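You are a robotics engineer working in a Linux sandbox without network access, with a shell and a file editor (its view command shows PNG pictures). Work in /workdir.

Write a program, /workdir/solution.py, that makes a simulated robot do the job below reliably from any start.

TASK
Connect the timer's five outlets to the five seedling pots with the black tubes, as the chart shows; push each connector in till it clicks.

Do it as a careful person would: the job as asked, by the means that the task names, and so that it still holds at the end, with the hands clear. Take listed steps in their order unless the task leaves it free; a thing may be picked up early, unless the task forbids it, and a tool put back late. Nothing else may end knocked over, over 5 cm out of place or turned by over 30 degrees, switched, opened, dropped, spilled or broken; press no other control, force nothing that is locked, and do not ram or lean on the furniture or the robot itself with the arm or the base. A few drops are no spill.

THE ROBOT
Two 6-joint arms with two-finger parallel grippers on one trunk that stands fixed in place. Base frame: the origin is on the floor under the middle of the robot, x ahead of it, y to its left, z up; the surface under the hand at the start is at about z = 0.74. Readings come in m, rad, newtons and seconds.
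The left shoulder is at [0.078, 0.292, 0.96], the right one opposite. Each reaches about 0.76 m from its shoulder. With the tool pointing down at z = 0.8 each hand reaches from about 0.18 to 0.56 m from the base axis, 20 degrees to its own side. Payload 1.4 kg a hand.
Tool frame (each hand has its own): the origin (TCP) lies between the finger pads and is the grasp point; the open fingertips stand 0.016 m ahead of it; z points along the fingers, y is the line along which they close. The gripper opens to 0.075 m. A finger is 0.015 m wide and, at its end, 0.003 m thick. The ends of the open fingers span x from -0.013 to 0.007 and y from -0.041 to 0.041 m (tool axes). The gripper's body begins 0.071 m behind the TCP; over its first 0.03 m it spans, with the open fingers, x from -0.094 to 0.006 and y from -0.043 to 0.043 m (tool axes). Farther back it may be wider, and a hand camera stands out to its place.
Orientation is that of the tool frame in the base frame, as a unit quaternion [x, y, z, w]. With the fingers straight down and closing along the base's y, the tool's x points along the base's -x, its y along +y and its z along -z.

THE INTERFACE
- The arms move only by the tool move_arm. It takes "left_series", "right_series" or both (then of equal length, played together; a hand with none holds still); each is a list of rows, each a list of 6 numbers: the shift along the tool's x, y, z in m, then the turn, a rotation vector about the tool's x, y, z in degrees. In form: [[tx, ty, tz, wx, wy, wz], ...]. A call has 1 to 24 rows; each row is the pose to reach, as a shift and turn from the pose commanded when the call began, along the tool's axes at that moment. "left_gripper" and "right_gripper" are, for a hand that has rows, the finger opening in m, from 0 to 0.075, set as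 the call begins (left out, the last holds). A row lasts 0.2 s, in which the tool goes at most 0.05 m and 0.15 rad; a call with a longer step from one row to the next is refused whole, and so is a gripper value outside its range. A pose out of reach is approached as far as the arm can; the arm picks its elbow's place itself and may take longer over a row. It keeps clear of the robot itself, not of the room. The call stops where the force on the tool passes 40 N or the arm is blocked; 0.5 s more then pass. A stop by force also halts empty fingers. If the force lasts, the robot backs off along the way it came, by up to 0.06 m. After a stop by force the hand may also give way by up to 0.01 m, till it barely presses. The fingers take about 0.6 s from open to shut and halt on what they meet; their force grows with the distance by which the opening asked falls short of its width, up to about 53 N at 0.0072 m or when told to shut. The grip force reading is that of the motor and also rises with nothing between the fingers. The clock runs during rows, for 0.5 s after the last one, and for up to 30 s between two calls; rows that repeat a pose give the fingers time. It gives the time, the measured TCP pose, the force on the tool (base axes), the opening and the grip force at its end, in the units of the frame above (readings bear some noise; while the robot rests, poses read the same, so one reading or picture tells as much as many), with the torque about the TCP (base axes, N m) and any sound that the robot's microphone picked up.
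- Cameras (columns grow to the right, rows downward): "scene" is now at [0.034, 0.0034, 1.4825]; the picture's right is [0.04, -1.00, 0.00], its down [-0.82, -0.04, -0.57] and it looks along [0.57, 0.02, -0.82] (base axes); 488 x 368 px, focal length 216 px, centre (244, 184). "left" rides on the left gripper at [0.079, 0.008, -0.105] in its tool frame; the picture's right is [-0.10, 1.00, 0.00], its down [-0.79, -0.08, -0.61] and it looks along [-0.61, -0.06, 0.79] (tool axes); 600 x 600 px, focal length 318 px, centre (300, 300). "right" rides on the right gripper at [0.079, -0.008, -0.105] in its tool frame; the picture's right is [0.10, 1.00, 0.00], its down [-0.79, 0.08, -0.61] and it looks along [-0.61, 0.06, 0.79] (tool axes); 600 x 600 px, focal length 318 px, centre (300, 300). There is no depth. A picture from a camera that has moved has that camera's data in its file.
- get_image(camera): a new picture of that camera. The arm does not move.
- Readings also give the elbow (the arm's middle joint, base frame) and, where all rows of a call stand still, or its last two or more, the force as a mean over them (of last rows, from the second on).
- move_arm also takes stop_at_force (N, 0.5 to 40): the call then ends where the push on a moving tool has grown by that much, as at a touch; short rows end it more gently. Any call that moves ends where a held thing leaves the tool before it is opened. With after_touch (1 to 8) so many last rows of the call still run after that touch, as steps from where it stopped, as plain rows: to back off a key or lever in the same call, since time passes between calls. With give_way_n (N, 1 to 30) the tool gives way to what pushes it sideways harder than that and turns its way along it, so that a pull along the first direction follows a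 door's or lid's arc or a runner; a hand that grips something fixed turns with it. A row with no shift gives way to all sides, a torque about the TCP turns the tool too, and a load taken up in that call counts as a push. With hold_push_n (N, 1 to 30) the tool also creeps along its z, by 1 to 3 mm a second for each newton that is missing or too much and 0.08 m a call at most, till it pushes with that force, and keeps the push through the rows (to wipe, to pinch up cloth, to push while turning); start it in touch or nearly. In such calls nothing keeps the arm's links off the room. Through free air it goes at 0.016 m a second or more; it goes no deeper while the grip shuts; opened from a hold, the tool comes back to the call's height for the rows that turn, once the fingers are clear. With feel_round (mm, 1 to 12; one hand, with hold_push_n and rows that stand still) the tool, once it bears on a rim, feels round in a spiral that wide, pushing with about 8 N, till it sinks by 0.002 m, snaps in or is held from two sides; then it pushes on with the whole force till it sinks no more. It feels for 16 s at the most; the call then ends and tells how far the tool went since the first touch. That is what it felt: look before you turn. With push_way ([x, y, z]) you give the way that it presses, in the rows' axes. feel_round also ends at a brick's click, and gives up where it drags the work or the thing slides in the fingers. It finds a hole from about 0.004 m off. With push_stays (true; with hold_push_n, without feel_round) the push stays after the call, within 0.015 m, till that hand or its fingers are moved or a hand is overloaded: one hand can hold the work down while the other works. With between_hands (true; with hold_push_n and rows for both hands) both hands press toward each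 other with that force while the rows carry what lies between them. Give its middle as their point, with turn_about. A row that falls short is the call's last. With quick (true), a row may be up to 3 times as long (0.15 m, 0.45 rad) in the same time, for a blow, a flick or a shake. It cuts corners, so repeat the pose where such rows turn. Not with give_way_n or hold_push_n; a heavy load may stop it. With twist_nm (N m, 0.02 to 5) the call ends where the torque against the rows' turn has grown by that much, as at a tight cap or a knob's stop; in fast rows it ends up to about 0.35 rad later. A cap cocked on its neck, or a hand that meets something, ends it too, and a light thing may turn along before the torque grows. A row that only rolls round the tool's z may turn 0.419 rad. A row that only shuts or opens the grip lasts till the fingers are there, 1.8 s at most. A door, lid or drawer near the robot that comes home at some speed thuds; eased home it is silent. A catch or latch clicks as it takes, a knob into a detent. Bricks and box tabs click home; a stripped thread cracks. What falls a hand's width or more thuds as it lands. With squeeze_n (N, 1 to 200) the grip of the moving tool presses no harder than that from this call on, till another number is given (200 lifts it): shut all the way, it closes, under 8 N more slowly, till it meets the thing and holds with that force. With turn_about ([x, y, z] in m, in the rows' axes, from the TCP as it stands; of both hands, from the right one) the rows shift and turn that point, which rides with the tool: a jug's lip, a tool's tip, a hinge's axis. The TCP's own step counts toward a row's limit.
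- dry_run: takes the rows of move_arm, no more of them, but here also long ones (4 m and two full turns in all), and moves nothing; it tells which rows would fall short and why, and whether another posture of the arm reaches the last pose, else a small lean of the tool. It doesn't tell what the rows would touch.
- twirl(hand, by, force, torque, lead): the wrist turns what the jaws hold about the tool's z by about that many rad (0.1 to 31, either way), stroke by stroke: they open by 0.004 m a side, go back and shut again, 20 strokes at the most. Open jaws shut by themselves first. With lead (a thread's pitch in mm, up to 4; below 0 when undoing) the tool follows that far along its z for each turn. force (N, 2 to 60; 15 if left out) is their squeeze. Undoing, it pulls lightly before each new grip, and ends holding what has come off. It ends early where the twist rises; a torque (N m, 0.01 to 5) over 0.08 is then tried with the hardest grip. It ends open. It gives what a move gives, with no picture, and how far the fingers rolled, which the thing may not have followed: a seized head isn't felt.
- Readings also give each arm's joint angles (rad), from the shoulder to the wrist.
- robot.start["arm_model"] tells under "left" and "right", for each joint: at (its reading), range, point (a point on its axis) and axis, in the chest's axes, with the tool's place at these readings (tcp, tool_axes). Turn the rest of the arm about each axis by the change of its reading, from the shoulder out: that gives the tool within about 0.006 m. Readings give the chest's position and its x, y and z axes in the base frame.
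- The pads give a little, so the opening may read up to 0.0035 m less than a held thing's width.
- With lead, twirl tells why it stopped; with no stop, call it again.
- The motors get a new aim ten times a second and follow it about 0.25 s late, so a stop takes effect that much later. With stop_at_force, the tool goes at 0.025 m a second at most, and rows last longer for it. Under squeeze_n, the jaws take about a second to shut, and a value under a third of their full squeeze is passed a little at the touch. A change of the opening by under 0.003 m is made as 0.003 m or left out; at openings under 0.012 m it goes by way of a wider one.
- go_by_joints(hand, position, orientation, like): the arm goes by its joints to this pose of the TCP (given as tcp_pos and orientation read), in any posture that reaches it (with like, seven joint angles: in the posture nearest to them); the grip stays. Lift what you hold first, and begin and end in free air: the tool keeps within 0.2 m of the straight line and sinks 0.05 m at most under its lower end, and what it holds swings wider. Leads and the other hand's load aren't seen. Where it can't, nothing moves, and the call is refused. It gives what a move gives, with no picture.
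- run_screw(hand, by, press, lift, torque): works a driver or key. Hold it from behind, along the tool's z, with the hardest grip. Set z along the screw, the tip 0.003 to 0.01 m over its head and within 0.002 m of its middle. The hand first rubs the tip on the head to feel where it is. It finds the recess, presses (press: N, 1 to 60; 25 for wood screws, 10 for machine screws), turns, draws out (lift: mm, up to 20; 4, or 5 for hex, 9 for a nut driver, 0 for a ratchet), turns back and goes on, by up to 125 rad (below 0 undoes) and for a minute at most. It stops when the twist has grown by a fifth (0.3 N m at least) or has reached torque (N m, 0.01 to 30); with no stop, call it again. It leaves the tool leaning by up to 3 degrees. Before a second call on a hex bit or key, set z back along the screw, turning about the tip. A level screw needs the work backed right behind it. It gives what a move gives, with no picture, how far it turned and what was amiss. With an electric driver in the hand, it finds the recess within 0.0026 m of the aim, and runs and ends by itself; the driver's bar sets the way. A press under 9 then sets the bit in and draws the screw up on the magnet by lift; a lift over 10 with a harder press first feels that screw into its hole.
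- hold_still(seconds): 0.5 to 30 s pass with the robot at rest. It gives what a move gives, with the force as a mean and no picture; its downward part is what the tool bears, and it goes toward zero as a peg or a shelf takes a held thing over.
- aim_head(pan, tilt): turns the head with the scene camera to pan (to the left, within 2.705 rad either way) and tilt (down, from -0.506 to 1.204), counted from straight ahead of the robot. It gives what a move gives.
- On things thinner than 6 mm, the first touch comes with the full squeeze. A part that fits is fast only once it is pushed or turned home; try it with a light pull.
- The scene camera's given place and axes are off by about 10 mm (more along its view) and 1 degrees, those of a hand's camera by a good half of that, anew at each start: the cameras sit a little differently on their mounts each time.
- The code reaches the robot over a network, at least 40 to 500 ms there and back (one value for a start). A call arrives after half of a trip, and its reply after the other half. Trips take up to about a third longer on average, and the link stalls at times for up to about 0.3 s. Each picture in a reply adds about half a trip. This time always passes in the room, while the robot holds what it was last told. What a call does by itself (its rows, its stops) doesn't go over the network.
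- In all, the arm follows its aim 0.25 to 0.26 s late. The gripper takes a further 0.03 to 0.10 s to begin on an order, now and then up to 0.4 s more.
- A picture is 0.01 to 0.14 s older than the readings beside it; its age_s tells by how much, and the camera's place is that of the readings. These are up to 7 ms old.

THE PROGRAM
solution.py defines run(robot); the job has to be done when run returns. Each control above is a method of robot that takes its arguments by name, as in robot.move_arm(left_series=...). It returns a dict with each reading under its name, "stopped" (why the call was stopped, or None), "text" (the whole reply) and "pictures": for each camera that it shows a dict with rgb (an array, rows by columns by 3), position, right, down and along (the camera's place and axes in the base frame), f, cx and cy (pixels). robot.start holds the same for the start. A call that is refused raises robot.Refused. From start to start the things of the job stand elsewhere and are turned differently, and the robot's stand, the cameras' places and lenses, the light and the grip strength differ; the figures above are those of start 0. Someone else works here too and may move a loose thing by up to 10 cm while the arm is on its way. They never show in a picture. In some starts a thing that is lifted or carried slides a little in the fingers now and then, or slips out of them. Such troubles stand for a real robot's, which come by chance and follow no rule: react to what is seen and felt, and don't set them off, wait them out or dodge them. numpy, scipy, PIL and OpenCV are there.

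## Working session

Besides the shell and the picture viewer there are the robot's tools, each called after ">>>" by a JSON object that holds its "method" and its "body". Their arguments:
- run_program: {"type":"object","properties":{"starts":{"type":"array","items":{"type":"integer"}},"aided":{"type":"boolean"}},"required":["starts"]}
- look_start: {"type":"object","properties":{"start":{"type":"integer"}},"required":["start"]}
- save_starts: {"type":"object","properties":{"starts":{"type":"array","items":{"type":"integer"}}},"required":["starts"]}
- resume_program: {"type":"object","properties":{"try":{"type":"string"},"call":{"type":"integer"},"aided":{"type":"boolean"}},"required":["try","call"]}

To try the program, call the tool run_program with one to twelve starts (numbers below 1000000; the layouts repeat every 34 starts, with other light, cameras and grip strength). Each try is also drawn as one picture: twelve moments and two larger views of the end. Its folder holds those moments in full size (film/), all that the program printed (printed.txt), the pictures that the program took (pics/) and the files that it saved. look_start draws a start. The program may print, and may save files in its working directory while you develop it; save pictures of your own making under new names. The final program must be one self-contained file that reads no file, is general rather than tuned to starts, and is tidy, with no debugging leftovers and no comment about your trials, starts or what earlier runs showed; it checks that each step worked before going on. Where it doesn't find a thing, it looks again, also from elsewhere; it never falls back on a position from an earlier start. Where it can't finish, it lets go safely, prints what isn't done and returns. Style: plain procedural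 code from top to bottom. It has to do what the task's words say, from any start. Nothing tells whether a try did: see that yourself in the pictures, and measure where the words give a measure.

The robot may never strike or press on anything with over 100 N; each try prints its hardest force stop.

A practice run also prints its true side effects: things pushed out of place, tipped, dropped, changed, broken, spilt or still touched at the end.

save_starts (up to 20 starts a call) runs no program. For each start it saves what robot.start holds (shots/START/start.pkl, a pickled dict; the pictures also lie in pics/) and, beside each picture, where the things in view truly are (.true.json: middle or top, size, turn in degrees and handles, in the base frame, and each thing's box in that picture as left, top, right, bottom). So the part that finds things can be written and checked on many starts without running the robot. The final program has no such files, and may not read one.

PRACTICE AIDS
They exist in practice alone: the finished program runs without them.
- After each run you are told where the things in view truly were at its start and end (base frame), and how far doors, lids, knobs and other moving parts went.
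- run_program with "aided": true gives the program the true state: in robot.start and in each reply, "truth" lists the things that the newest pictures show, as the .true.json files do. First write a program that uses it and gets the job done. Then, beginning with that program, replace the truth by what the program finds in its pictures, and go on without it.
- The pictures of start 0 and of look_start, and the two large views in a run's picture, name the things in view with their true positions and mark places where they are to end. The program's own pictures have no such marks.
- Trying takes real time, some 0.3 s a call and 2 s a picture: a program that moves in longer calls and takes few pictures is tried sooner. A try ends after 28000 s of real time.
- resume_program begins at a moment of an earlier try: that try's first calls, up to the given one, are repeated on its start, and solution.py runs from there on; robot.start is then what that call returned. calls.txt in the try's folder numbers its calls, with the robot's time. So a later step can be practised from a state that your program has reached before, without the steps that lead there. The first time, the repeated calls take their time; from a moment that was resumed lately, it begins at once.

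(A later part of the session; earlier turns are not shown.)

```bash
cd /workdir; cat dev/p/80_act.py
```

```text
# ---------------------------------------------------------------- taking hold

def holding(job, side):
    """Whether a hand still has the connector that it took."""
    if side in job.holds and job.reading[side + '_opening'] < 0.009:
        job.loose[side] = SimpleNamespace(centre=hand_pose(job, side)[0], yaw=job.holds.pop(side).lying.yaw)
        note('   LOST', side)  #D
    return side in job.holds


def make_room(job, side, place):
    """Move the other hand outward if it is over the place where this hand is to work."""
    other = OTHER[side]
    position, axes = hand_pose(job, other)
    short = 0.24 - (position[1] - place[1]) * OUTWARD[other]
    if short > 0.02:
        move(job, {other: [(position + short * OUTWARD[other] * LEFT, axes)]})


def survey(job):
    """Look down on the table with both hands: which connectors are still plugged in, and which lie free."""
    move(job, {side: overhead(job, side) for side in SIDES}, WIDE, rest=1)
    job.above = {side: register(job, take_picture(job, side)) for side in SIDES}
    for side, view in job.above.items():
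        corner = on_board(job, [-0.02, 0.15 + 0.24 * OUTWARD[side], LYING_Z - job.cal[2]])
        table = rectify(view, view.rgb, corner, -0.004 * FORWARD, -0.004 * LEFT, (60, 75))
        if table.any(2).mean() > 0.3:
            view.arm.gray = np.median(table[table.any(2)], axis=0)
        classify(view)
    note('   seated', {hole: [round(seated(job, view, hole), 2) for view in job.above.values()] for hole in job.plugged})  #D
    for hole in list(job.plugged):
        if max(seated(job, view, hole) for view in job.above.values()) < 0.3:
            job.plugged.remove(hole)
            job.expected[hole] = SimpleNamespace(centre=on_board(job, HOLES[hole] - 0.03 * FORWARD), yaw=0.0)
    job.free = merge([c for view in job.above.values() for c in find_connectors(job, view)])
    note('SURVEY', len(job.free), 't', job.reading['time_s'], 'plugged', job.plugged, [describe(job, c) for c in job.free])  #D


def pick(job, connector, grasp):
    """Close in on a connector with the hand's camera and shut the fingers on it. Returns it as last seen, or None."""
    side, target = grasp.side, connector
    note('PICK', describe(job, connector), side, grasp.twist, grasp.tilt, grasp.lean, 'call', job.calls)  #D
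    make_room(job, side, connector.centre)
    for _ in range(3):
        position, axes = grasp_pose(connector, grasp)
        if collides(job, position, axes, grasp.opening, 0.001):
            return None
        move(job, {side: transit(job, side, position + 0.075 * UP, axes)}, grasp.opening, rest=1)
        sightings = find_connectors(job, register(job, take_picture(job, side)), connector.centre)
        sightings = [c for c in sightings if min(job.free, key=lambda old: difference(old, c)) is target]
        seen = min(sightings, key=lambda c: difference(c, connector), default=None)
        note('   hover', seen and (describe(job, seen), mm(seen.centre - connector.centre), round(seen.score, 2)), 'call', job.calls)  #D
        if seen is None or difference(seen, connector) > 0.045:
            return None
        settled, connector = difference(seen, connector) < 0.015, seen
        if settled:
            break
    position, axes = grasp_pose(connector, grasp)
    if np.linalg.norm(hand_pose(job, side)[0] - position - 0.075 * UP) > 0.03:
        return None
    if not move(job, {side: [(position + 0.025 * UP, axes)]}, speed=0.02, free=False):
        return None
    press = np.clip(connector.centre[2] - LYING_Z, 0, 0.003)
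    for height in (0.016, 0.009, 0.003, -0.002 - press):
        if hand_pose(job, side)[0][2] > position[2] + height + 0.022 or not steer(job, side, position + height * UP, axes):
            return None
    opening = set_grip(job, side, 0.0)
    note('   grip', opening, 'at', mm((hand_pose(job, side)[0] - position) @ connector_axes(connector.yaw)))  #D
    return connector if opening > 0.009 else None


def inspect(hold, view):
    """Find the held nipple's tip in the tool frame; it is None if the connector does not sit well enough for pushing.

    A tail that stands high was lifted by its tube while the nose lay on the table.
    """
    position, axes = grasp_pose(SimpleNamespace(centre=np.zeros(3), yaw=0.0), SimpleNamespace(twist=0, tilt=TILT, lean=0))
    centre = hold.ahead * FORWARD - position
    (aside, above), score = find_root(view, view.tcp + view.tool @ (centre @ axes), view.tool @ axes.T)
    note('   held ahead', mm(hold.ahead), 'aside', mm(aside), 'above', mm(above), 'score', round(score, 2), 'call', view.call)  #D
    rise = min(above, 0.0015 - above)
    sound = score > 0.45 and abs(aside) < 0.0019 and -0.0041 < above < 0.0045 and abs(hold.ahead) < 0.006
    hold.tip, hold.droop = (centre + [NOSE, 0, rise]) @ axes if sound else None, np.degrees((above - rise) / (2 * NOSE))


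def let_go(job, side, opening=0.03):
    job.holds.pop(side, None)
    set_grip(job, side, opening)
    position, axes = hand_pose(job, side)
    away = -0.025 if from_board(job, position)[0] > -0.05 else 0.0
    move(job, {side: [(position + [away, 0, 0.035], axes), (position + [away, 0, 0.07], axes)]}, speed=0.025, free=False)


def take(job, connector, grasp):
    """Pick a connector up. Its hold has a tip only if it is fit for pushing home. Returns whether it is held."""
    side, lying = grasp.side, pick(job, connector, grasp)
    job.tried.append((connector.centre, grasp))
    if lying is None:
        let_go(job, side)
        return False
    tcp, tool = pose = hand_pose(job, side)
    ahead = (grasp_pose(lying, grasp)[0] - tcp) @ heading(lying.yaw)
    hold = job.holds[side] = SimpleNamespace(lying=lying, pose=pose, ahead=ahead, tip=None)
    move(job, {side: [(tcp + 0.025 * UP, tool)]}, speed=0.02, free=False, rest=1)
    if holding(job, side) and grasp.firm and job.reading[side + '_opening'] < 0.0138:
        inspect(hold, placed(take_picture(job, side), job.cal))
    return holding(job, side)


def tug(job, side):
    """Pull the held end outward till the other hand sees a connector follow, if possible to an open place. Returns it."""
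    watcher, sightings = OTHER[side], []
    move(job, {watcher: overhead(job, watcher)}, WIDE, rest=1)
    view = classify(register(job, take_picture(job, watcher)))
    position, axes = hand_pose(job, side)
    for _ in range(7):
        x = np.clip(job.cal[0] - 0.14, position[0] - 0.04, position[0])
        outward = np.array([x, position[1] + 0.05 * OUTWARD[side], max(position[2], 0.83)])
        position = outward if solve(job, side, outward, axes)[1] < 0.01 else position + 0.09 * UP
        if position[2] > 1.1 or not move(job, {side: [(position, axes)]}, speed=0.02, rest=1) or not holding(job, side):
            break
        last, view = view, register(job, take_picture(job, watcher))
        job.above[watcher], job.free = view, find_connectors(job, view)
        movers = [c for c in job.free if last.orange[c.pixels[:, 1], c.pixels[:, 0]].mean() < 0.45
                  and abs(np.linalg.norm(c.centre - position) - SPAN + 0.05) < 0.09]
        note('   tug', mm(from_board(job, position)), [(describe(job, c), round(np.linalg.norm(c.centre - position), 3)) for c in movers], len(job.free))  #D
        if movers:
            sightings.append(min(movers, key=lambda c: abs(np.linalg.norm(c.centre - position) - SPAN)))
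            if len(sightings) == 3 or (sightings[-1].clutter < 0.35 and find_grasp(job, sightings[-1], [watcher], FIRM_GRASPS)):
                return sightings[-1]
    return min(job.free, key=lambda c: difference(c, sightings[-1]), default=None) if sightings else None


def spread(job, gap):
    """Hold both ends this far apart over the table, turned as they were picked up."""
    left, right = (hand_pose(job, side)[0] for side in SIDES)
    middle = np.array([np.clip((left[0] + right[0]) / 2, 0.24, job.cal[0] - 0.09), np.clip((left[1] + right[1]) / 2, -0.1, 0.1), 0.85])
    way = np.array([np.clip(left[0] - right[0], -0.06, 0.06) / SPAN, 1, 0])
    routes = {side: [(np.r_[position[0], position[1] - 0.02 * OUTWARD[side], 0.85], hand_pose(job, side)[1])][:int(position[2] < 0.82)]
              + [(middle + OUTWARD[side] * gap / 2 * way, job.holds[side].pose[1])] for side, position in zip(SIDES, (left, right))}
    move(job, routes, speed=0.02, free=False, rest=1)
    return all([holding(job, side) for side in SIDES])


def joined(job):
    """Draw the two held ends lightly apart: if they belong to one tube, that holds the hands back."""
    if not spread(job, SPAN - 0.04) or not spread(job, SPAN + 0.05):
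        return False
    gap = np.linalg.norm(hand_pose(job, 'left')[0] - hand_pose(job, 'right')[0])
    note('   JOINED gap', mm(gap), job.reading['left_wrist_force'], job.reading['right_wrist_force'])  #D
    return spread(job, SPAN - 0.04) and gap < SPAN + 0.03


def lay_down(job, side, sides, anchor=None):
    """Lay the held connector where one of these hands can take it well. anchor is the hole that has its other end."""
    here, here_axes = hand_pose(job, side)
    if anchor is not None:
        pivot, length = on_board(job, HOLES[anchor] - 0.13 * FORWARD), 0.4
    elif holding(job, OTHER[side]):
        pivot, length = hand_pose(job, OTHER[side])[0], SPAN - 0.02
    else:
        pivot, length = here - SPAN * heading(job.holds[side].lying.yaw), SPAN + 0.02
    spot, position, axes = choose_spot(job, side, sides, pivot, length)
    note('   lay down at', describe(job, spot))  #D
    make_room(job, side, position)
    height = max(here[2], 0.83 if np.linalg.norm(position - here) > 0.08 else 0.78)
    clear = min(here[0], job.cal[0] - 0.06)
    move(job, {side: [(np.r_[here[:2], max(here[2], 0.78)], here_axes), (np.r_[clear, here[1], height], here_axes),
                      (np.r_[position[:2], height], axes), (position + 0.001 * UP, axes)]}, speed=0.025, free=False)
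    if holding(job, side):
        job.loose[side] = spot
    let_go(job, side)


def secure(job, connector, grasp):
    """Take a connector; while it does not sit well, lay it in a better place and take it again. Returns whether it is held."""
    side = grasp.side
    for regrip in range(3):
        if not grasp or not take(job, connector, grasp) or job.holds[side].tip is not None or regrip == 2:
            break
        lay_down(job, side, [side])
        job.free = [c for c in job.free if c is not connector] + [job.loose[side]]
        connector = job.loose[side]
        grasp = find_grasp(job, connector, [side], FIRM_GRASPS)
    return holding(job, side)


# ---------------------------------------------------------------- plugging in

def nose_place(job, side, hole):
    """Where the held nipple's tip is, measured from a hole."""
    tcp, tool = hand_pose(job, side)
    return from_board(job, tcp + tool @ job.holds[side].tip) - HOLES[hole]


def nose_pose(job, side, hole, *place):
    """The hand's pose that puts the held nipple's tip at this place, square to the board."""
    axes = tool_axes(np.degrees(job.cal[3]), TILT + job.holds[side].droop)
    return on_board(job, HOLES[hole] + place) - axes @ job.holds[side].tip, axes


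def nose_jacobian(job, side):
    jacobian = kinematics(job.arms[side], joints(job, side))[2]
    jacobian[:3] += np.cross(jacobian[3:].T, hand_pose(job, side)[1] @ job.holds[side].tip).T
    return jacobian


def relax(job, side):
    play(job, {side: [joints(job, side) - job.arms[side].lag.mean(0)]})


def slide(job, side, hole, places, push):
    """Lead the nipple's tip through places while it bears on the board with a push (N)."""
    arm, q, path = job.arms[side], joints(job, side), []
    load = push @ nose_jacobian(job, side)[:3] / STIFFNESS
    for place in places:
        last, q = q, solve(job, side, *nose_pose(job, side, hole, *place), q)[0]
        path.append(q + load - arm.lag.mean(0) + np.tanh((q - last) / 0.002) * (arm.lag[0] - arm.lag[1]) / 2)
    return play(job, {side: path}, speed=0.025)


def seek(job, side, hole, lift):
    """Stroke up and down over the hole with a light push, a little more to the side each time, till the nipple is caught."""
    rng = np.random.default_rng(job.calls); light = rng.choice([3.0, 4.5]); dither = rng.choice([0, 0.0025])  #D
    if not move(job, {side: [nose_pose(job, side, hole, x, 0, lift - SIGHT * x) for x in (-0.022, -0.012)]}, speed=0.02, free=False):
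        return False
    if not move(job, {side: [nose_pose(job, side, hole, 0.001, 0, lift)]}, speed=0.005, free=False):
        return False
    play(job, {side: [job.arms[side].command + light * nose_jacobian(job, side)[0] / STIFFNESS] * 2}, speed=0.015)
    places, drag, sideways = [nose_place(job, side, hole)], 0.25 * light, 0.0
    level = lift - SIGHT * places[0][0]
    way = 1 if places[0][2] < level else -1
    note('   touch', mm(places[0]), 'light', light, 'dither', mm(dither), 'level', mm(level))  #D
    for aside in SEARCH * OUTWARD[side]:
        if places[-1][0] > min(0.004 + places[0][0], 0.01) + 0.002 or abs(places[-1][2] - level) > 0.009:
            return False
        goal = np.array([places[-1][0], aside, level + 0.0033 * way])
        path = np.linspace(places[-1], goal, 10 if dither else 6)
        path[1:-1] += dither * np.array([[0, np.cos(k * np.pi / 2), np.sin(k * np.pi / 2)] for k in range(len(path) - 2)])
        if not slide(job, side, hole, path, np.array([light, sideways, drag * way])):
            return False
        places.append(nose_place(job, side, hole))
        note('   stroke', mm(goal[1:]), 'drag', round(drag, 1), 'side', round(sideways, 1), '->', mm(places[-1]))  #D
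        if len(places) > 2 and drag > 2.2 and abs(places[-1][2] - places[-2][2]) < 0.003:
            return np.abs(places[-1][1:] - [0, level]).max() < 0.0055
        drag = np.clip(drag + 280 * way * (goal[2] - places[-1][2]), 0, 2.6)
        sideways, way = np.clip(sideways + 120 * (aside - places[-1][1]), -1.2, 1.2), -way
    return False


def push_home(job, side, hole):
    """Push firmly, rocking the connector about its tip, and harder as long as it is on its way in. Returns whether it clicked."""
    start, jacobian = nose_place(job, side, hole), nose_jacobian(job, side)
    rest = solve(job, side, *nose_pose(job, side, hole, *start), joints(job, side))[0] - job.arms[side].lag.mean(0)
    newton = np.linalg.solve(jacobian, np.r_[0.0006 * FORWARD, 0, 0, 0]) + jacobian[0] / STIFFNESS
    rocking = [np.linalg.solve(jacobian, 0.05 * np.array([0, 0, 0, 0, np.cos(a), np.sin(a)])) for a in np.arange(6) * np.pi / 3]
    job.heard = ''
    for force in (16, 19, 24):
        path = [rest + force * newton + rock for rock in rocking] + [rest + force * newton, rest + 4 * newton]
        done, shift = play(job, {side: path}, speed=0.03), nose_place(job, side, hole) - start
        note('   push', force, mm(shift), job.heard, job.reading[side + '_opening'], done)  #D
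        if 'snap' in job.heard or not done or np.linalg.norm(shift[1:]) > 0.005 or not 0.0017 < shift[0] < 0.012:
            break
    return 'snap' in job.heard


def carry(job, side, hole):
    """Bring the held connector in front of a hole; the other hand comes along if it holds the tube's other end.

    The hands go near the board before they turn, so that the tube's bow sweeps nothing off the table.
    """
    goals = {side: nose_pose(job, side, hole, -0.04, -0.032 * OUTWARD[side], 0.85 - job.cal[2] - HOLES[hole, 2])}
    (place, axes), other = goals[side], OTHER[side]
    if holding(job, other):
        square = job.holds[other].tip is not None
        goals[other] = place + [-0.01, 0.32 * OUTWARD[other], 0.01], axes if square else hand_pose(job, other)[1]
    else:
        make_room(job, side, place)
    routes = {}
    for hand, goal in goals.items():
        here, here_axes = hand_pose(job, hand)
        routes[hand] = [(np.r_[min(here[0], place[0]), here[1], max(here[2], 0.85)], here_axes),
                        (np.r_[place[0] - 0.01, 0.75 * here[1] + 0.25 * goal[0][1], goal[0][2]], here_axes), goal]
    return move(job, routes, speed=0.03)


def insert(job, side, hole):
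    """Carry the held connector to a hole, push it in and let go of it. Returns whether it clicked."""
    note('INSERT', side, hole, 't', job.reading['time_s'], 'call', job.calls)  #D
    hold = job.holds[side]
    if not carry(job, side, hole):
        return False
    for beside, lift in ((0.021, 0.0), (0.025, -0.0025), (0.019, 0.0025), (0.023, 0.0)):
        route = [nose_pose(job, side, hole, -0.025, -(beside + extra) * OUTWARD[side], 0.013) for extra in (0.009, 0)]
        if not move(job, {side: route}, speed=0.03, rest=1) or not holding(job, side):
            return False
        view = register(job, take_picture(job, side))
        inspect(hold, view)
        if hold.tip is None:
            return False
        if hole in view.holes:
            clicked = seek(job, side, hole, lift) and push_home(job, side, hole)
            relax(job, side)
            if clicked:
                job.plugged.add(hole)
                let_go(job, side, 0.025)
                return True
            if not holding(job, side):
                return False
            move(job, {side: [nose_pose(job, side, hole, -0.022, *nose_place(job, side, hole)[1:])]}, speed=0.01, free=False)
    return False
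```

```bash
cd /workdir; cat dev/lg.sh; for s in 0 1; do echo "=== $s"; dev/lg.sh 020_start$s 200 | grep -v -E "seated|hover|stroke|snap'|touch|push|held"; done
```

```text
#!/bin/bash
# usage: lg.sh rundir
grep -v -E "^   (moved|holes|absorbed|tips)" /workdir/runs/$1/log.txt | sed -e 's/np.float64//g; s/array//g; s/namespace//g; s/  */ /g' | cut -c1-${2:-230}
=== 0
board score 0.64665663 0.53 0.07999999999999996
HANDS ['l', 'lr', 'lr', 'lr', 'lr', 'l', 'l', 'lr', 'r', 'r'] [0.4978 0.0952 0.7752 0.0107]
SURVEY 10 t 43.9 plugged set() ['(-166 215 3 y89 c0.33)', '(-126 -185 1 y-87 c0.06)', '(-122 320 1 y92 c0.09)', '(-151 222 1 y101 c0.10)', '(-96 -280 0 y-85 c0.07)', '(-172 -293 -0 y-90 c0.13)', '(-21
PICK (-60 245 0 y95 c0.09) left 0 36.0 0 call 28
 grip 0.0126 at [-0.2 -0.2 0.3]
 tug [-96.6 283.7 54.7] [('(-30 -198 -0 y-80 c0.06)', (0.493))] 5
PICK (-30 -198 -0 y-80 c0.06) right 15 36.0 10 call 42
 grip 0.0123 at [-0.5 2.5 1. ]
 JOINED gap 500.3 [3.3, -6.7, 0.5] [0.8, 6.7, -0.7]
INSERT left 0 t 86.0 call 55
INSERT right 7 t 111.7 call 68
SURVEY 8 t 138.9 plugged {0, 7} ['(-166 215 3 y90 c0.34)', '(-126 -185 1 y-87 c0.06)', '(-122 321 1 y92 c0.09)', '(-97 -281 1 y-85 c0.06)', '(-150 222 1 y101 c0.08)', '(-211 173 -0 y91 c0.07)', '(-173
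PICK (-97 -281 1 y-85 c0.06) right 15 36.0 0 call 86
 grip 0.0123 at [ 0.6 -0. -0.3]
 tug [-136.8 -319. 54.7] [('(-141 167 1 y94 c0.09)', (0.493))] 4
PICK (-141 167 1 y94 c0.09) left -15 36.0 0 call 100
 grip 0.0126 at [-0.3 -1.8 -0.6]
 JOINED gap 500.3 [2.0, -7.3, -1.0] [1.4, 5.9, -0.8]
INSERT right 3 t 179.9 call 113
INSERT left 6 t 206.5 call 127
SURVEY 6 t 238.7 plugged {0, 3, 6, 7} ['(-165 215 1 y89 c0.69)', '(-211 173 0 y91 c0.07)', '(-173 -293 0 y-90 c0.20)', '(-210 -335 -0 y-88 c0.08)', '(-163 -15 -0 y-89 c0.55)', '(-95 484 1 y79 c0.17)']
PICK (-95 484 1 y79 c0.17) left 0 36.0 0 call 145
 grip 0.0126 at [ 1. 1.3 -0.7]
 tug [-133.7 526.6 54.6] [('(-167 24 -0 y-87 c0.65)', (0.511))] 3
 tug [-133.2 576.5 54.6] [('(-173 80 3 y-86 c0.48)', (0.504))] 3
 tug [-132.6 626.5 54.6] [] 2
 tug [-132. 676.5 54.6] [] 2
 tug [-131.4 726.5 54.6] [] 2
 tug [-130.9 776.4 54.6] [] 2
 tug [-130.9 776.4 144.6] [] 2
PICK (-173 -293 -0 y-90 c0.14) right 15 36.0 0 call 171
 grip 0.0123 at [ 0.7 -0.4 -0.8]
 JOINED gap 545.3 [1.2, -1.6, 0.4] [1.0, 2.3, -0.2]
 lay down at (-103 244 -0 y82 c0.00)
 lay down at (-127 -243 -0 y-84 c0.00)
 call 189 t 310.1 ['heard: thud, thud']
SURVEY 4 t 317.5 plugged {0, 3, 6, 7} ['(-147 222 1 y88 c0.08)', '(-130 -267 0 y-55 c0.06)', '(-210 173 -0 y89 c0.07)', '(-210 -335 -0 y-89 c0.05)']
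PICK (-130 -267 0 y-55 c0.06) right 0 36.0 0 call 194
 grip 0.0126 at [0.2 5. 0.7]
 tug [-143.6 -304.5 54.6] [('(-152 175 0 y87 c0.08)', (0.487))] 2
PICK (-152 175 0 y87 c0.08) left 0 36.0 0 call 208
 tug [-144.8 -354.6 54.6] [('(-153 125 -0 y87 c0.26)', (0.487))] 2
PICK (-153 125 -0 y87 c0.26) left -15 36.0 0 call 216
 grip 0.0123 at [ 0.6 -1.1 -0.1]
 JOINED gap 502.0 [1.1, -7.0, 0.0] [0.6, 7.2, -0.8]
INSERT left 2 t 372.0 call 229
INSERT right 8 t 404.8 call 244
SURVEY 2 t 430.5 plugged {0, 2, 3, 6, 7, 8} ['(-211 173 0 y89 c0.07)', '(-210 -335 0 y-88 c0.08)']
PICK (-210 -335 0 y-88 c0.08) right 15 36.0 0 call 260
 grip 0.0123 at [-0.7 0.1 -0.2]
 tug [-211.2 -373.1 54.7] [('(-214 108 2 y87 c0.65)', (0.488))] 1
 tug [-211.8 -423.1 54.7] [('(-218 64 1 y88 c0.65)', (0.494))] 1
 tug [-212.4 -473. 54.6] [('(-222 14 1 y88 c0.08)', (0.494))] 1
PICK (-222 14 1 y88 c0.08) left 180 36.0 0 call 278
 tug [-213.2 -523.1 55. ] [('(-226 -35 1 y88 c0.08)', (0.495))] 1
 tug [-213.8 -573.1 55. ] [] 0
 tug [-214.5 -623.2 55. ] [] 0
 tug [-215.2 -673.2 55. ] [] 0
 tug [-215.9 -723.2 55. ] [] 0
 tug [-216.6 -773.2 55. ] [] 0
 tug [-217.3 -823.3 55. ] [] 0
 lay down at (-219 188 -0 y90 c0.00)
 call 300 t 493.2 ['heard: thud']
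 call 304 t 503.8 ['heard: thud, thud']
SURVEY 0 t 509.2 plugged {0, 2, 3, 6, 7, 8} []
SURVEY 0 t 512.2 plugged {0, 2, 3, 6, 7, 8} []
SURVEY 0 t 515.1 plugged {0, 2, 3, 6, 7, 8} []
SURVEY 0 t 518.0 plugged {0, 2, 3, 6, 7, 8} []
SURVEY 0 t 520.9 plugged {0, 2, 3, 6, 7, 8} []
SURVEY 0 t 523.8 plugged {0, 2, 3, 6, 7, 8} []
SURVEY 0 t 526.7 plugged {0, 2, 3, 6, 7, 8} []
SURVEY 0 t 529.6 plugged {0, 2, 3, 6, 7, 8} []
SURVEY 0 t 532.5 plugged {0, 2, 3, 6, 7, 8} []
SURVEY 0 t 535.5 plugged {0, 2, 3, 6, 7, 8} []
SURVEY 0 t 538.4 plugged {0, 2, 3, 6, 7, 8} []
SURVEY 0 t 541.2 plugged {0, 2, 3, 6, 7, 8} []
SURVEY 0 t 544.1 plugged {0, 2, 3, 6, 7, 8} []
SURVEY 0 t 547.0 plugged {0, 2, 3, 6, 7, 8} []
SURVEY 0 t 549.9 plugged {0, 2, 3, 6, 7, 8} []
SURVEY 0 t 552.8 plugged {0, 2, 3, 6, 7, 8} []
SURVEY 0 t 555.5 plugged {0, 2, 3, 6, 7, 8} []
SURVEY 0 t 558.4 plugged {0, 2, 3, 6, 7, 8} []
SURVEY 0 t 561.2 plugged {0, 2, 3, 6, 7, 8} []
SURVEY 0 t 564.2 plugged {0, 2, 3, 6, 7, 8} []
SURVEY 0 t 567.1 plugged {0, 2, 3, 6, 7, 8} []
SURVEY 0 t 569.8 plugged {0, 2, 3, 6, 7, 8} []
SURVEY 0 t 572.6 plugged {0, 2, 3, 6, 7, 8} []
SURVEY 0 t 575.5 plugged {0, 2, 3, 6, 7, 8} []
SURVEY 0 t 578.3 plugged {0, 2, 3, 6, 7, 8} []
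SURVEY 0 t 581.2 plugged {0, 2, 3, 6, 7, 8} []
SURVEY 0 t 584.0 plugged {0, 2, 3, 6, 7, 8} []
SURVEY 0 t 586.9 plugged {0, 2, 3, 6, 7, 8} []
SURVEY 0 t 589.7 plugged {0, 2, 3, 6, 7, 8} []
SURVEY 0 t 592.5 plugged {0, 2, 3, 6, 7, 8} []
SURVEY 0 t 595.4 plugged {0, 2, 3, 6, 7, 8} []
SURVEY 0 t 598.1 plugged {0, 2, 3, 6, 7, 8} []
SURVEY 0 t 600.9 plugged {0, 2, 3, 6, 7, 8} []
SURVEY 0 t 603.8 plugged {0, 2, 3, 6, 7, 8} []
SURVEY 0 t 606.6 plugged {0, 2, 3, 6, 7, 8} []
=== 1
board score 0.7436164 0.518 0.039999999999999925
HANDS ['lr', 'lr', 'lr', 'lr', 'lr', 'l', 'l', 'lr', 'r', 'r'] [0.5166 0.0413 0.7751 0.0015]
SURVEY 10 t 43.1 plugged set() ['(-156 183 1 y89 c0.07)', '(-113 -275 5 y111 c0.38)', '(-230 217 0 y98 c0.05)', '(-93 -293 2 y-95 c0.12)', '(-190 123 1 y90 c0.06)', '(-192 -321 2 y-102 c0.36)', '(-38 
PICK (-38 211 1 y83 c0.08) left 0 36.0 -10 call 28
 grip 0.0122 at [ 0.3 -0.8 1.2]
 tug [-83.3 251.9 55.1] [('(-89 -237 2 y-90 c0.10)', (0.495))] 6
PICK (-89 -237 2 y-90 c0.10) right 15 36.0 0 call 42
 grip 0.0125 at [-0.2 1.5 -0.9]
 JOINED gap 501.5 [2.5, -6.6, -1.0] [2.2, 8.0, 0.6]
INSERT left 0 t 83.0 call 55
INSERT right 7 t 110.1 call 69
SURVEY 8 t 161.0 plugged {0, 7} ['(-156 184 1 y90 c0.07)', '(-230 217 1 y98 c0.05)', '(-111 -275 2 y-74 c0.10)', '(-193 124 1 y89 c0.06)', '(-191 -321 2 y-102 c0.26)', '(-172 -382 0 y-80 c0.08)', '(-3
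PICK (-35 122 1 y91 c0.08) left -15 36.0 -10 call 100
 grip 0.0122 at [-0.1 0.2 1.1]
 tug [-78.6 161.1 55.1] [('(-30 -314 0 y-82 c0.10)', (0.485))] 4
PICK (-30 -314 0 y-82 c0.10) right 15 36.0 10 call 114
 grip 0.0109 at [0.5 0.9 1. ]
 JOINED gap 498.9 [0.9, -5.9, 0.9] [2.9, 6.1, -1.7]
INSERT right 3 t 200.6 call 127
INSERT left 6 t 222.6 call 139
 lay down at (-62 358 0 y80 c0.00)
SURVEY 7 t 239.5 plugged {0, 3, 7} ['(-156 184 2 y90 c0.39)', '(-229 218 1 y98 c0.05)', '(-112 -275 2 y-74 c0.11)', '(-193 124 1 y88 c0.06)', '(-191 -321 1 y-102 c0.30)', '(-61 358 1 y61 c0.08)', '(-1
 follow (-62 358 0 y80 c0.00) [((0.009), '(-61 358 1 y61 c0.08)'), ((0.202), '(-156 184 2 y90 c0.39)'), ((0.225), '(-229 218 1 y98 c0.05)')]
PICK (-61 358 1 y61 c0.08) left 0 36.0 0 call 149
 grip 0.0125 at [ 0.6 0.7 -0.7]
INSERT left 6 t 254.4 call 159
SURVEY 6 t 279.2 plugged {0, 3, 6, 7} ['(-156 184 2 y90 c0.07)', '(-229 218 1 y98 c0.05)', '(-193 124 2 y88 c0.28)', '(-111 -275 1 y-73 c0.11)', '(-191 -321 2 y-102 c0.30)', '(-172 -381 0 y-80 c0.08)'
PICK (-111 -275 1 y-73 c0.11) right 0 36.0 0 call 174
 grip 0.0125 at [ 0.3 -0.4 -1.3]
 tug [-138.9 -312.9 55.1] [('(-220 168 0 y102 c0.06)', (0.495))] 3
PICK (-220 168 0 y102 c0.06) left -30 36.0 0 call 188
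 grip 0.0125 at [ 0. 0.8 -0.2]
 JOINED gap 499.9 [-0.5, -8.3, -0.4] [2.5, 8.8, -0.5]
INSERT left 2 t 319.6 call 201
INSERT right 8 t 363.2 call 225
SURVEY 4 t 388.4 plugged {0, 2, 3, 6, 7, 8} ['(-156 180 1 y90 c0.07)', '(-185 -384 1 y-89 c0.08)', '(-192 -324 2 y-107 c0.21)', '(-219 109 0 y116 c0.18)']
PICK (-156 180 1 y90 c0.07) left -15 36.0 0 call 241
 grip 0.0125 at [ 0.1 -0.6 -0.9]
 tug [-160.1 219.5 55.1] [('(-191 -261 4 y-108 c0.20)', (0.488))] 2
PICK (-191 -261 4 y-108 c0.20) right 30 36.0 0 call 255
 tug [-161.4 270.5 55.1] [('(-171 -211 0 y-90 c0.58)', (0.489))] 2
 tug [-161.6 320.5 55.1] [('(-167 -163 0 y-93 c0.59)', (0.49))] 2
 tug [-161.8 370.5 55.1] [] 1
 tug [-162. 420.5 55.1] [('(-157 -65 0 y-89 c0.65)', (0.493))] 2
PICK (-157 -65 0 y-89 c0.65) right 30 36.0 0 call 269
 tug [-159.9 470.3 56.2] [('(-159 -14 0 y-87 c0.77)', (0.491))] 2
 tug [-160.1 520.3 56.2] [('(-145 30 1 y-90 c0.37)', (0.498))] 2
 tug [-160.3 570.3 56.2] [('(-143 84 2 y-82 c0.10)', (0.494))] 2
PICK (-143 84 2 y-82 c0.10) right 180 36.0 0 call 281
 lay down at (-57 468 0 y70 c0.00)
SURVEY 4 t 468.0 plugged {0, 2, 3, 6, 7, 8} ['(-217 118 0 y113 c0.11)', '(-185 -379 0 y-88 c0.08)', '(-48 466 1 y45 c0.09)', '(-130 43 1 y-55 c0.28)']
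PICK (-48 466 1 y45 c0.09) left 0 36.0 0 call 291
 grip 0.0125 at [-0.8 0.2 -1.7]
 tug [-99.7 510.4 55.1] [] 2
 tug [-139.8 560.2 55.1] [('(-140 86 1 y-82 c0.10)', (0.481))] 2
 tug [-142.2 610.2 55.1] [] 1
 tug [-142.4 660.2 55.1] [] 1
 tug [-142.6 710.2 55.1] [] 1
 tug [-142.7 760.2 55.1] [] 1
 tug [-142.9 810.2 55.1] [] 1
PICK (-184 -380 0 y-89 c0.08) right 0 36.0 0 call 317
 grip 0.0125 at [ 0.5 0.6 -0.6]
 JOINED gap 548.2 [2.1, 0.4, 0.0] [1.2, 1.3, 0.6]
 lay down at (-88 291 0 y80 c0.00)
 lay down at (-94 -191 0 y-82 c0.00)
 call 335 t 536.1 ['heard: thud, thud']
SURVEY 2 t 543.6 plugged {0, 2, 3, 6, 7, 8} ['(-229 213 1 y124 c0.06)', '(-156 -234 1 y-124 c0.30)']
PICK (-156 -234 1 y-124 c0.30) right 180 36.0 0 call 340
 grip 0.003 at [-8.3 3.8 -1.1]
SURVEY 2 t 563.4 plugged {0, 2, 3, 6, 7, 8} ['(-227 212 1 y126 c0.05)', '(-151 -252 2 y-108 c0.10)']
PICK (-151 -252 2 y-108 c0.10) right 30 36.0 0 call 353
 grip 0.0109 at [-1.3 2.5 -0.6]
 tug [-149.9 -294.1 55.1] [('(-209 191 1 y100 c0.06)', (0.496))] 1
PICK (-209 191 1 y100 c0.06) left -30 36.0 0 call 367
 grip 0.0109 at [ 1.5 -0.1 -6.2]
 JOINED gap 500.5 [1.1, -8.0, -0.3] [1.6, 6.9, -0.7]
INSERT right 1 t 600.7 call 380
INSERT left 5 t 641.0 call 405
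 lay down at (-51 -120 0 y-78 c0.00)
SURVEY 1 t 676.3 plugged {0, 2, 3, 5, 6, 7, 8} ['(-48 -118 0 y-52 c0.12)']
 follow (-51 -120 0 y-78 c0.00) [((0.013), '(-48 -118 0 y-52 c0.12)')]
PICK (-48 -118 0 y-52 c0.12) right 0 36.0 0 call 424
 grip 0.0125 at [-0. -0.9 -0.1]
INSERT right 1 t 690.3 call 434
SURVEY 0 t 740.6 plugged {0, 1, 2, 3, 5, 6, 7, 8} []
SURVEY 0 t 743.3 plugged {0, 1, 2, 3, 5, 6, 7, 8} []
SURVEY 0 t 745.9 plugged {0, 1, 2, 3, 5, 6, 7, 8} []
SURVEY 0 t 748.6 plugged {0, 1, 2, 3, 5, 6, 7, 8} []
SURVEY 0 t 751.2 plugged {0, 1, 2, 3, 5, 6, 7, 8} []
SURVEY 0 t 753.8 plugged {0, 1, 2, 3, 5, 6, 7, 8} []
SURVEY 0 t 756.4 plugged {0, 1, 2, 3, 5, 6, 7, 8} []
SURVEY 0 t 759.0 plugged {0, 1, 2, 3, 5, 6, 7, 8} []
SURVEY 0 t 761.7 plugged {0, 1, 2, 3, 5, 6, 7, 8} []
SURVEY 0 t 764.4 plugged {0, 1, 2, 3, 5, 6, 7, 8} []
SURVEY 0 t 767.1 plugged {0, 1, 2, 3, 5, 6, 7, 8} []
SURVEY 0 t 769.9 plugged {0, 1, 2, 3, 5, 6, 7, 8} []
SURVEY 0 t 772.6 plugged {0, 1, 2, 3, 5, 6, 7, 8} []
SURVEY 0 t 775.4 plugged {0, 1, 2, 3, 5, 6, 7, 8} []
SURVEY 0 t 778.1 plugged {0, 1, 2, 3, 5, 6, 7, 8} []
SURVEY 0 t 781.0 plugged {0, 1, 2, 3, 5, 6, 7, 8} []
SURVEY 0 t 783.6 plugged {0, 1, 2, 3, 5, 6, 7, 8} []
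SURVEY 0 t 786.4 plugged {0, 1, 2, 3, 5, 6, 7, 8} []
SURVEY 0 t 789.0 plugged {0, 1, 2, 3, 5, 6, 7, 8} []
SURVEY 0 t 791.6 plugged {0, 1, 2, 3, 5, 6, 7, 8} []
SURVEY 0 t 794.2 plugged {0, 1, 2, 3, 5, 6, 7, 8} []
SURVEY 0 t 797.0 plugged {0, 1, 2, 3, 5, 6, 7, 8} []
SURVEY 0 t 799.7 plugged {0, 1, 2, 3, 5, 6, 7, 8} []
SURVEY 0 t 802.4 plugged {0, 1, 2, 3, 5, 6, 7, 8} []
SURVEY 0 t 805.1 plugged {0, 1, 2, 3, 5, 6, 7, 8} []
SURVEY 0 t 807.7 plugged {0, 1, 2, 3, 5, 6, 7, 8} []
SURVEY 0 t 810.4 plugged {0, 1, 2, 3, 5, 6, 7, 8} []
SURVEY 0 t 813.2 plugged {0, 1, 2, 3, 5, 6, 7, 8} []
SURVEY 0 t 816.1 plugged {0, 1, 2, 3, 5, 6, 7, 8} []
SURVEY 0 t 818.9 plugged {0, 1, 2, 3, 5, 6, 7, 8} []
SURVEY 0 t 821.6 plugged {0, 1, 2, 3, 5, 6, 7, 8} []
```

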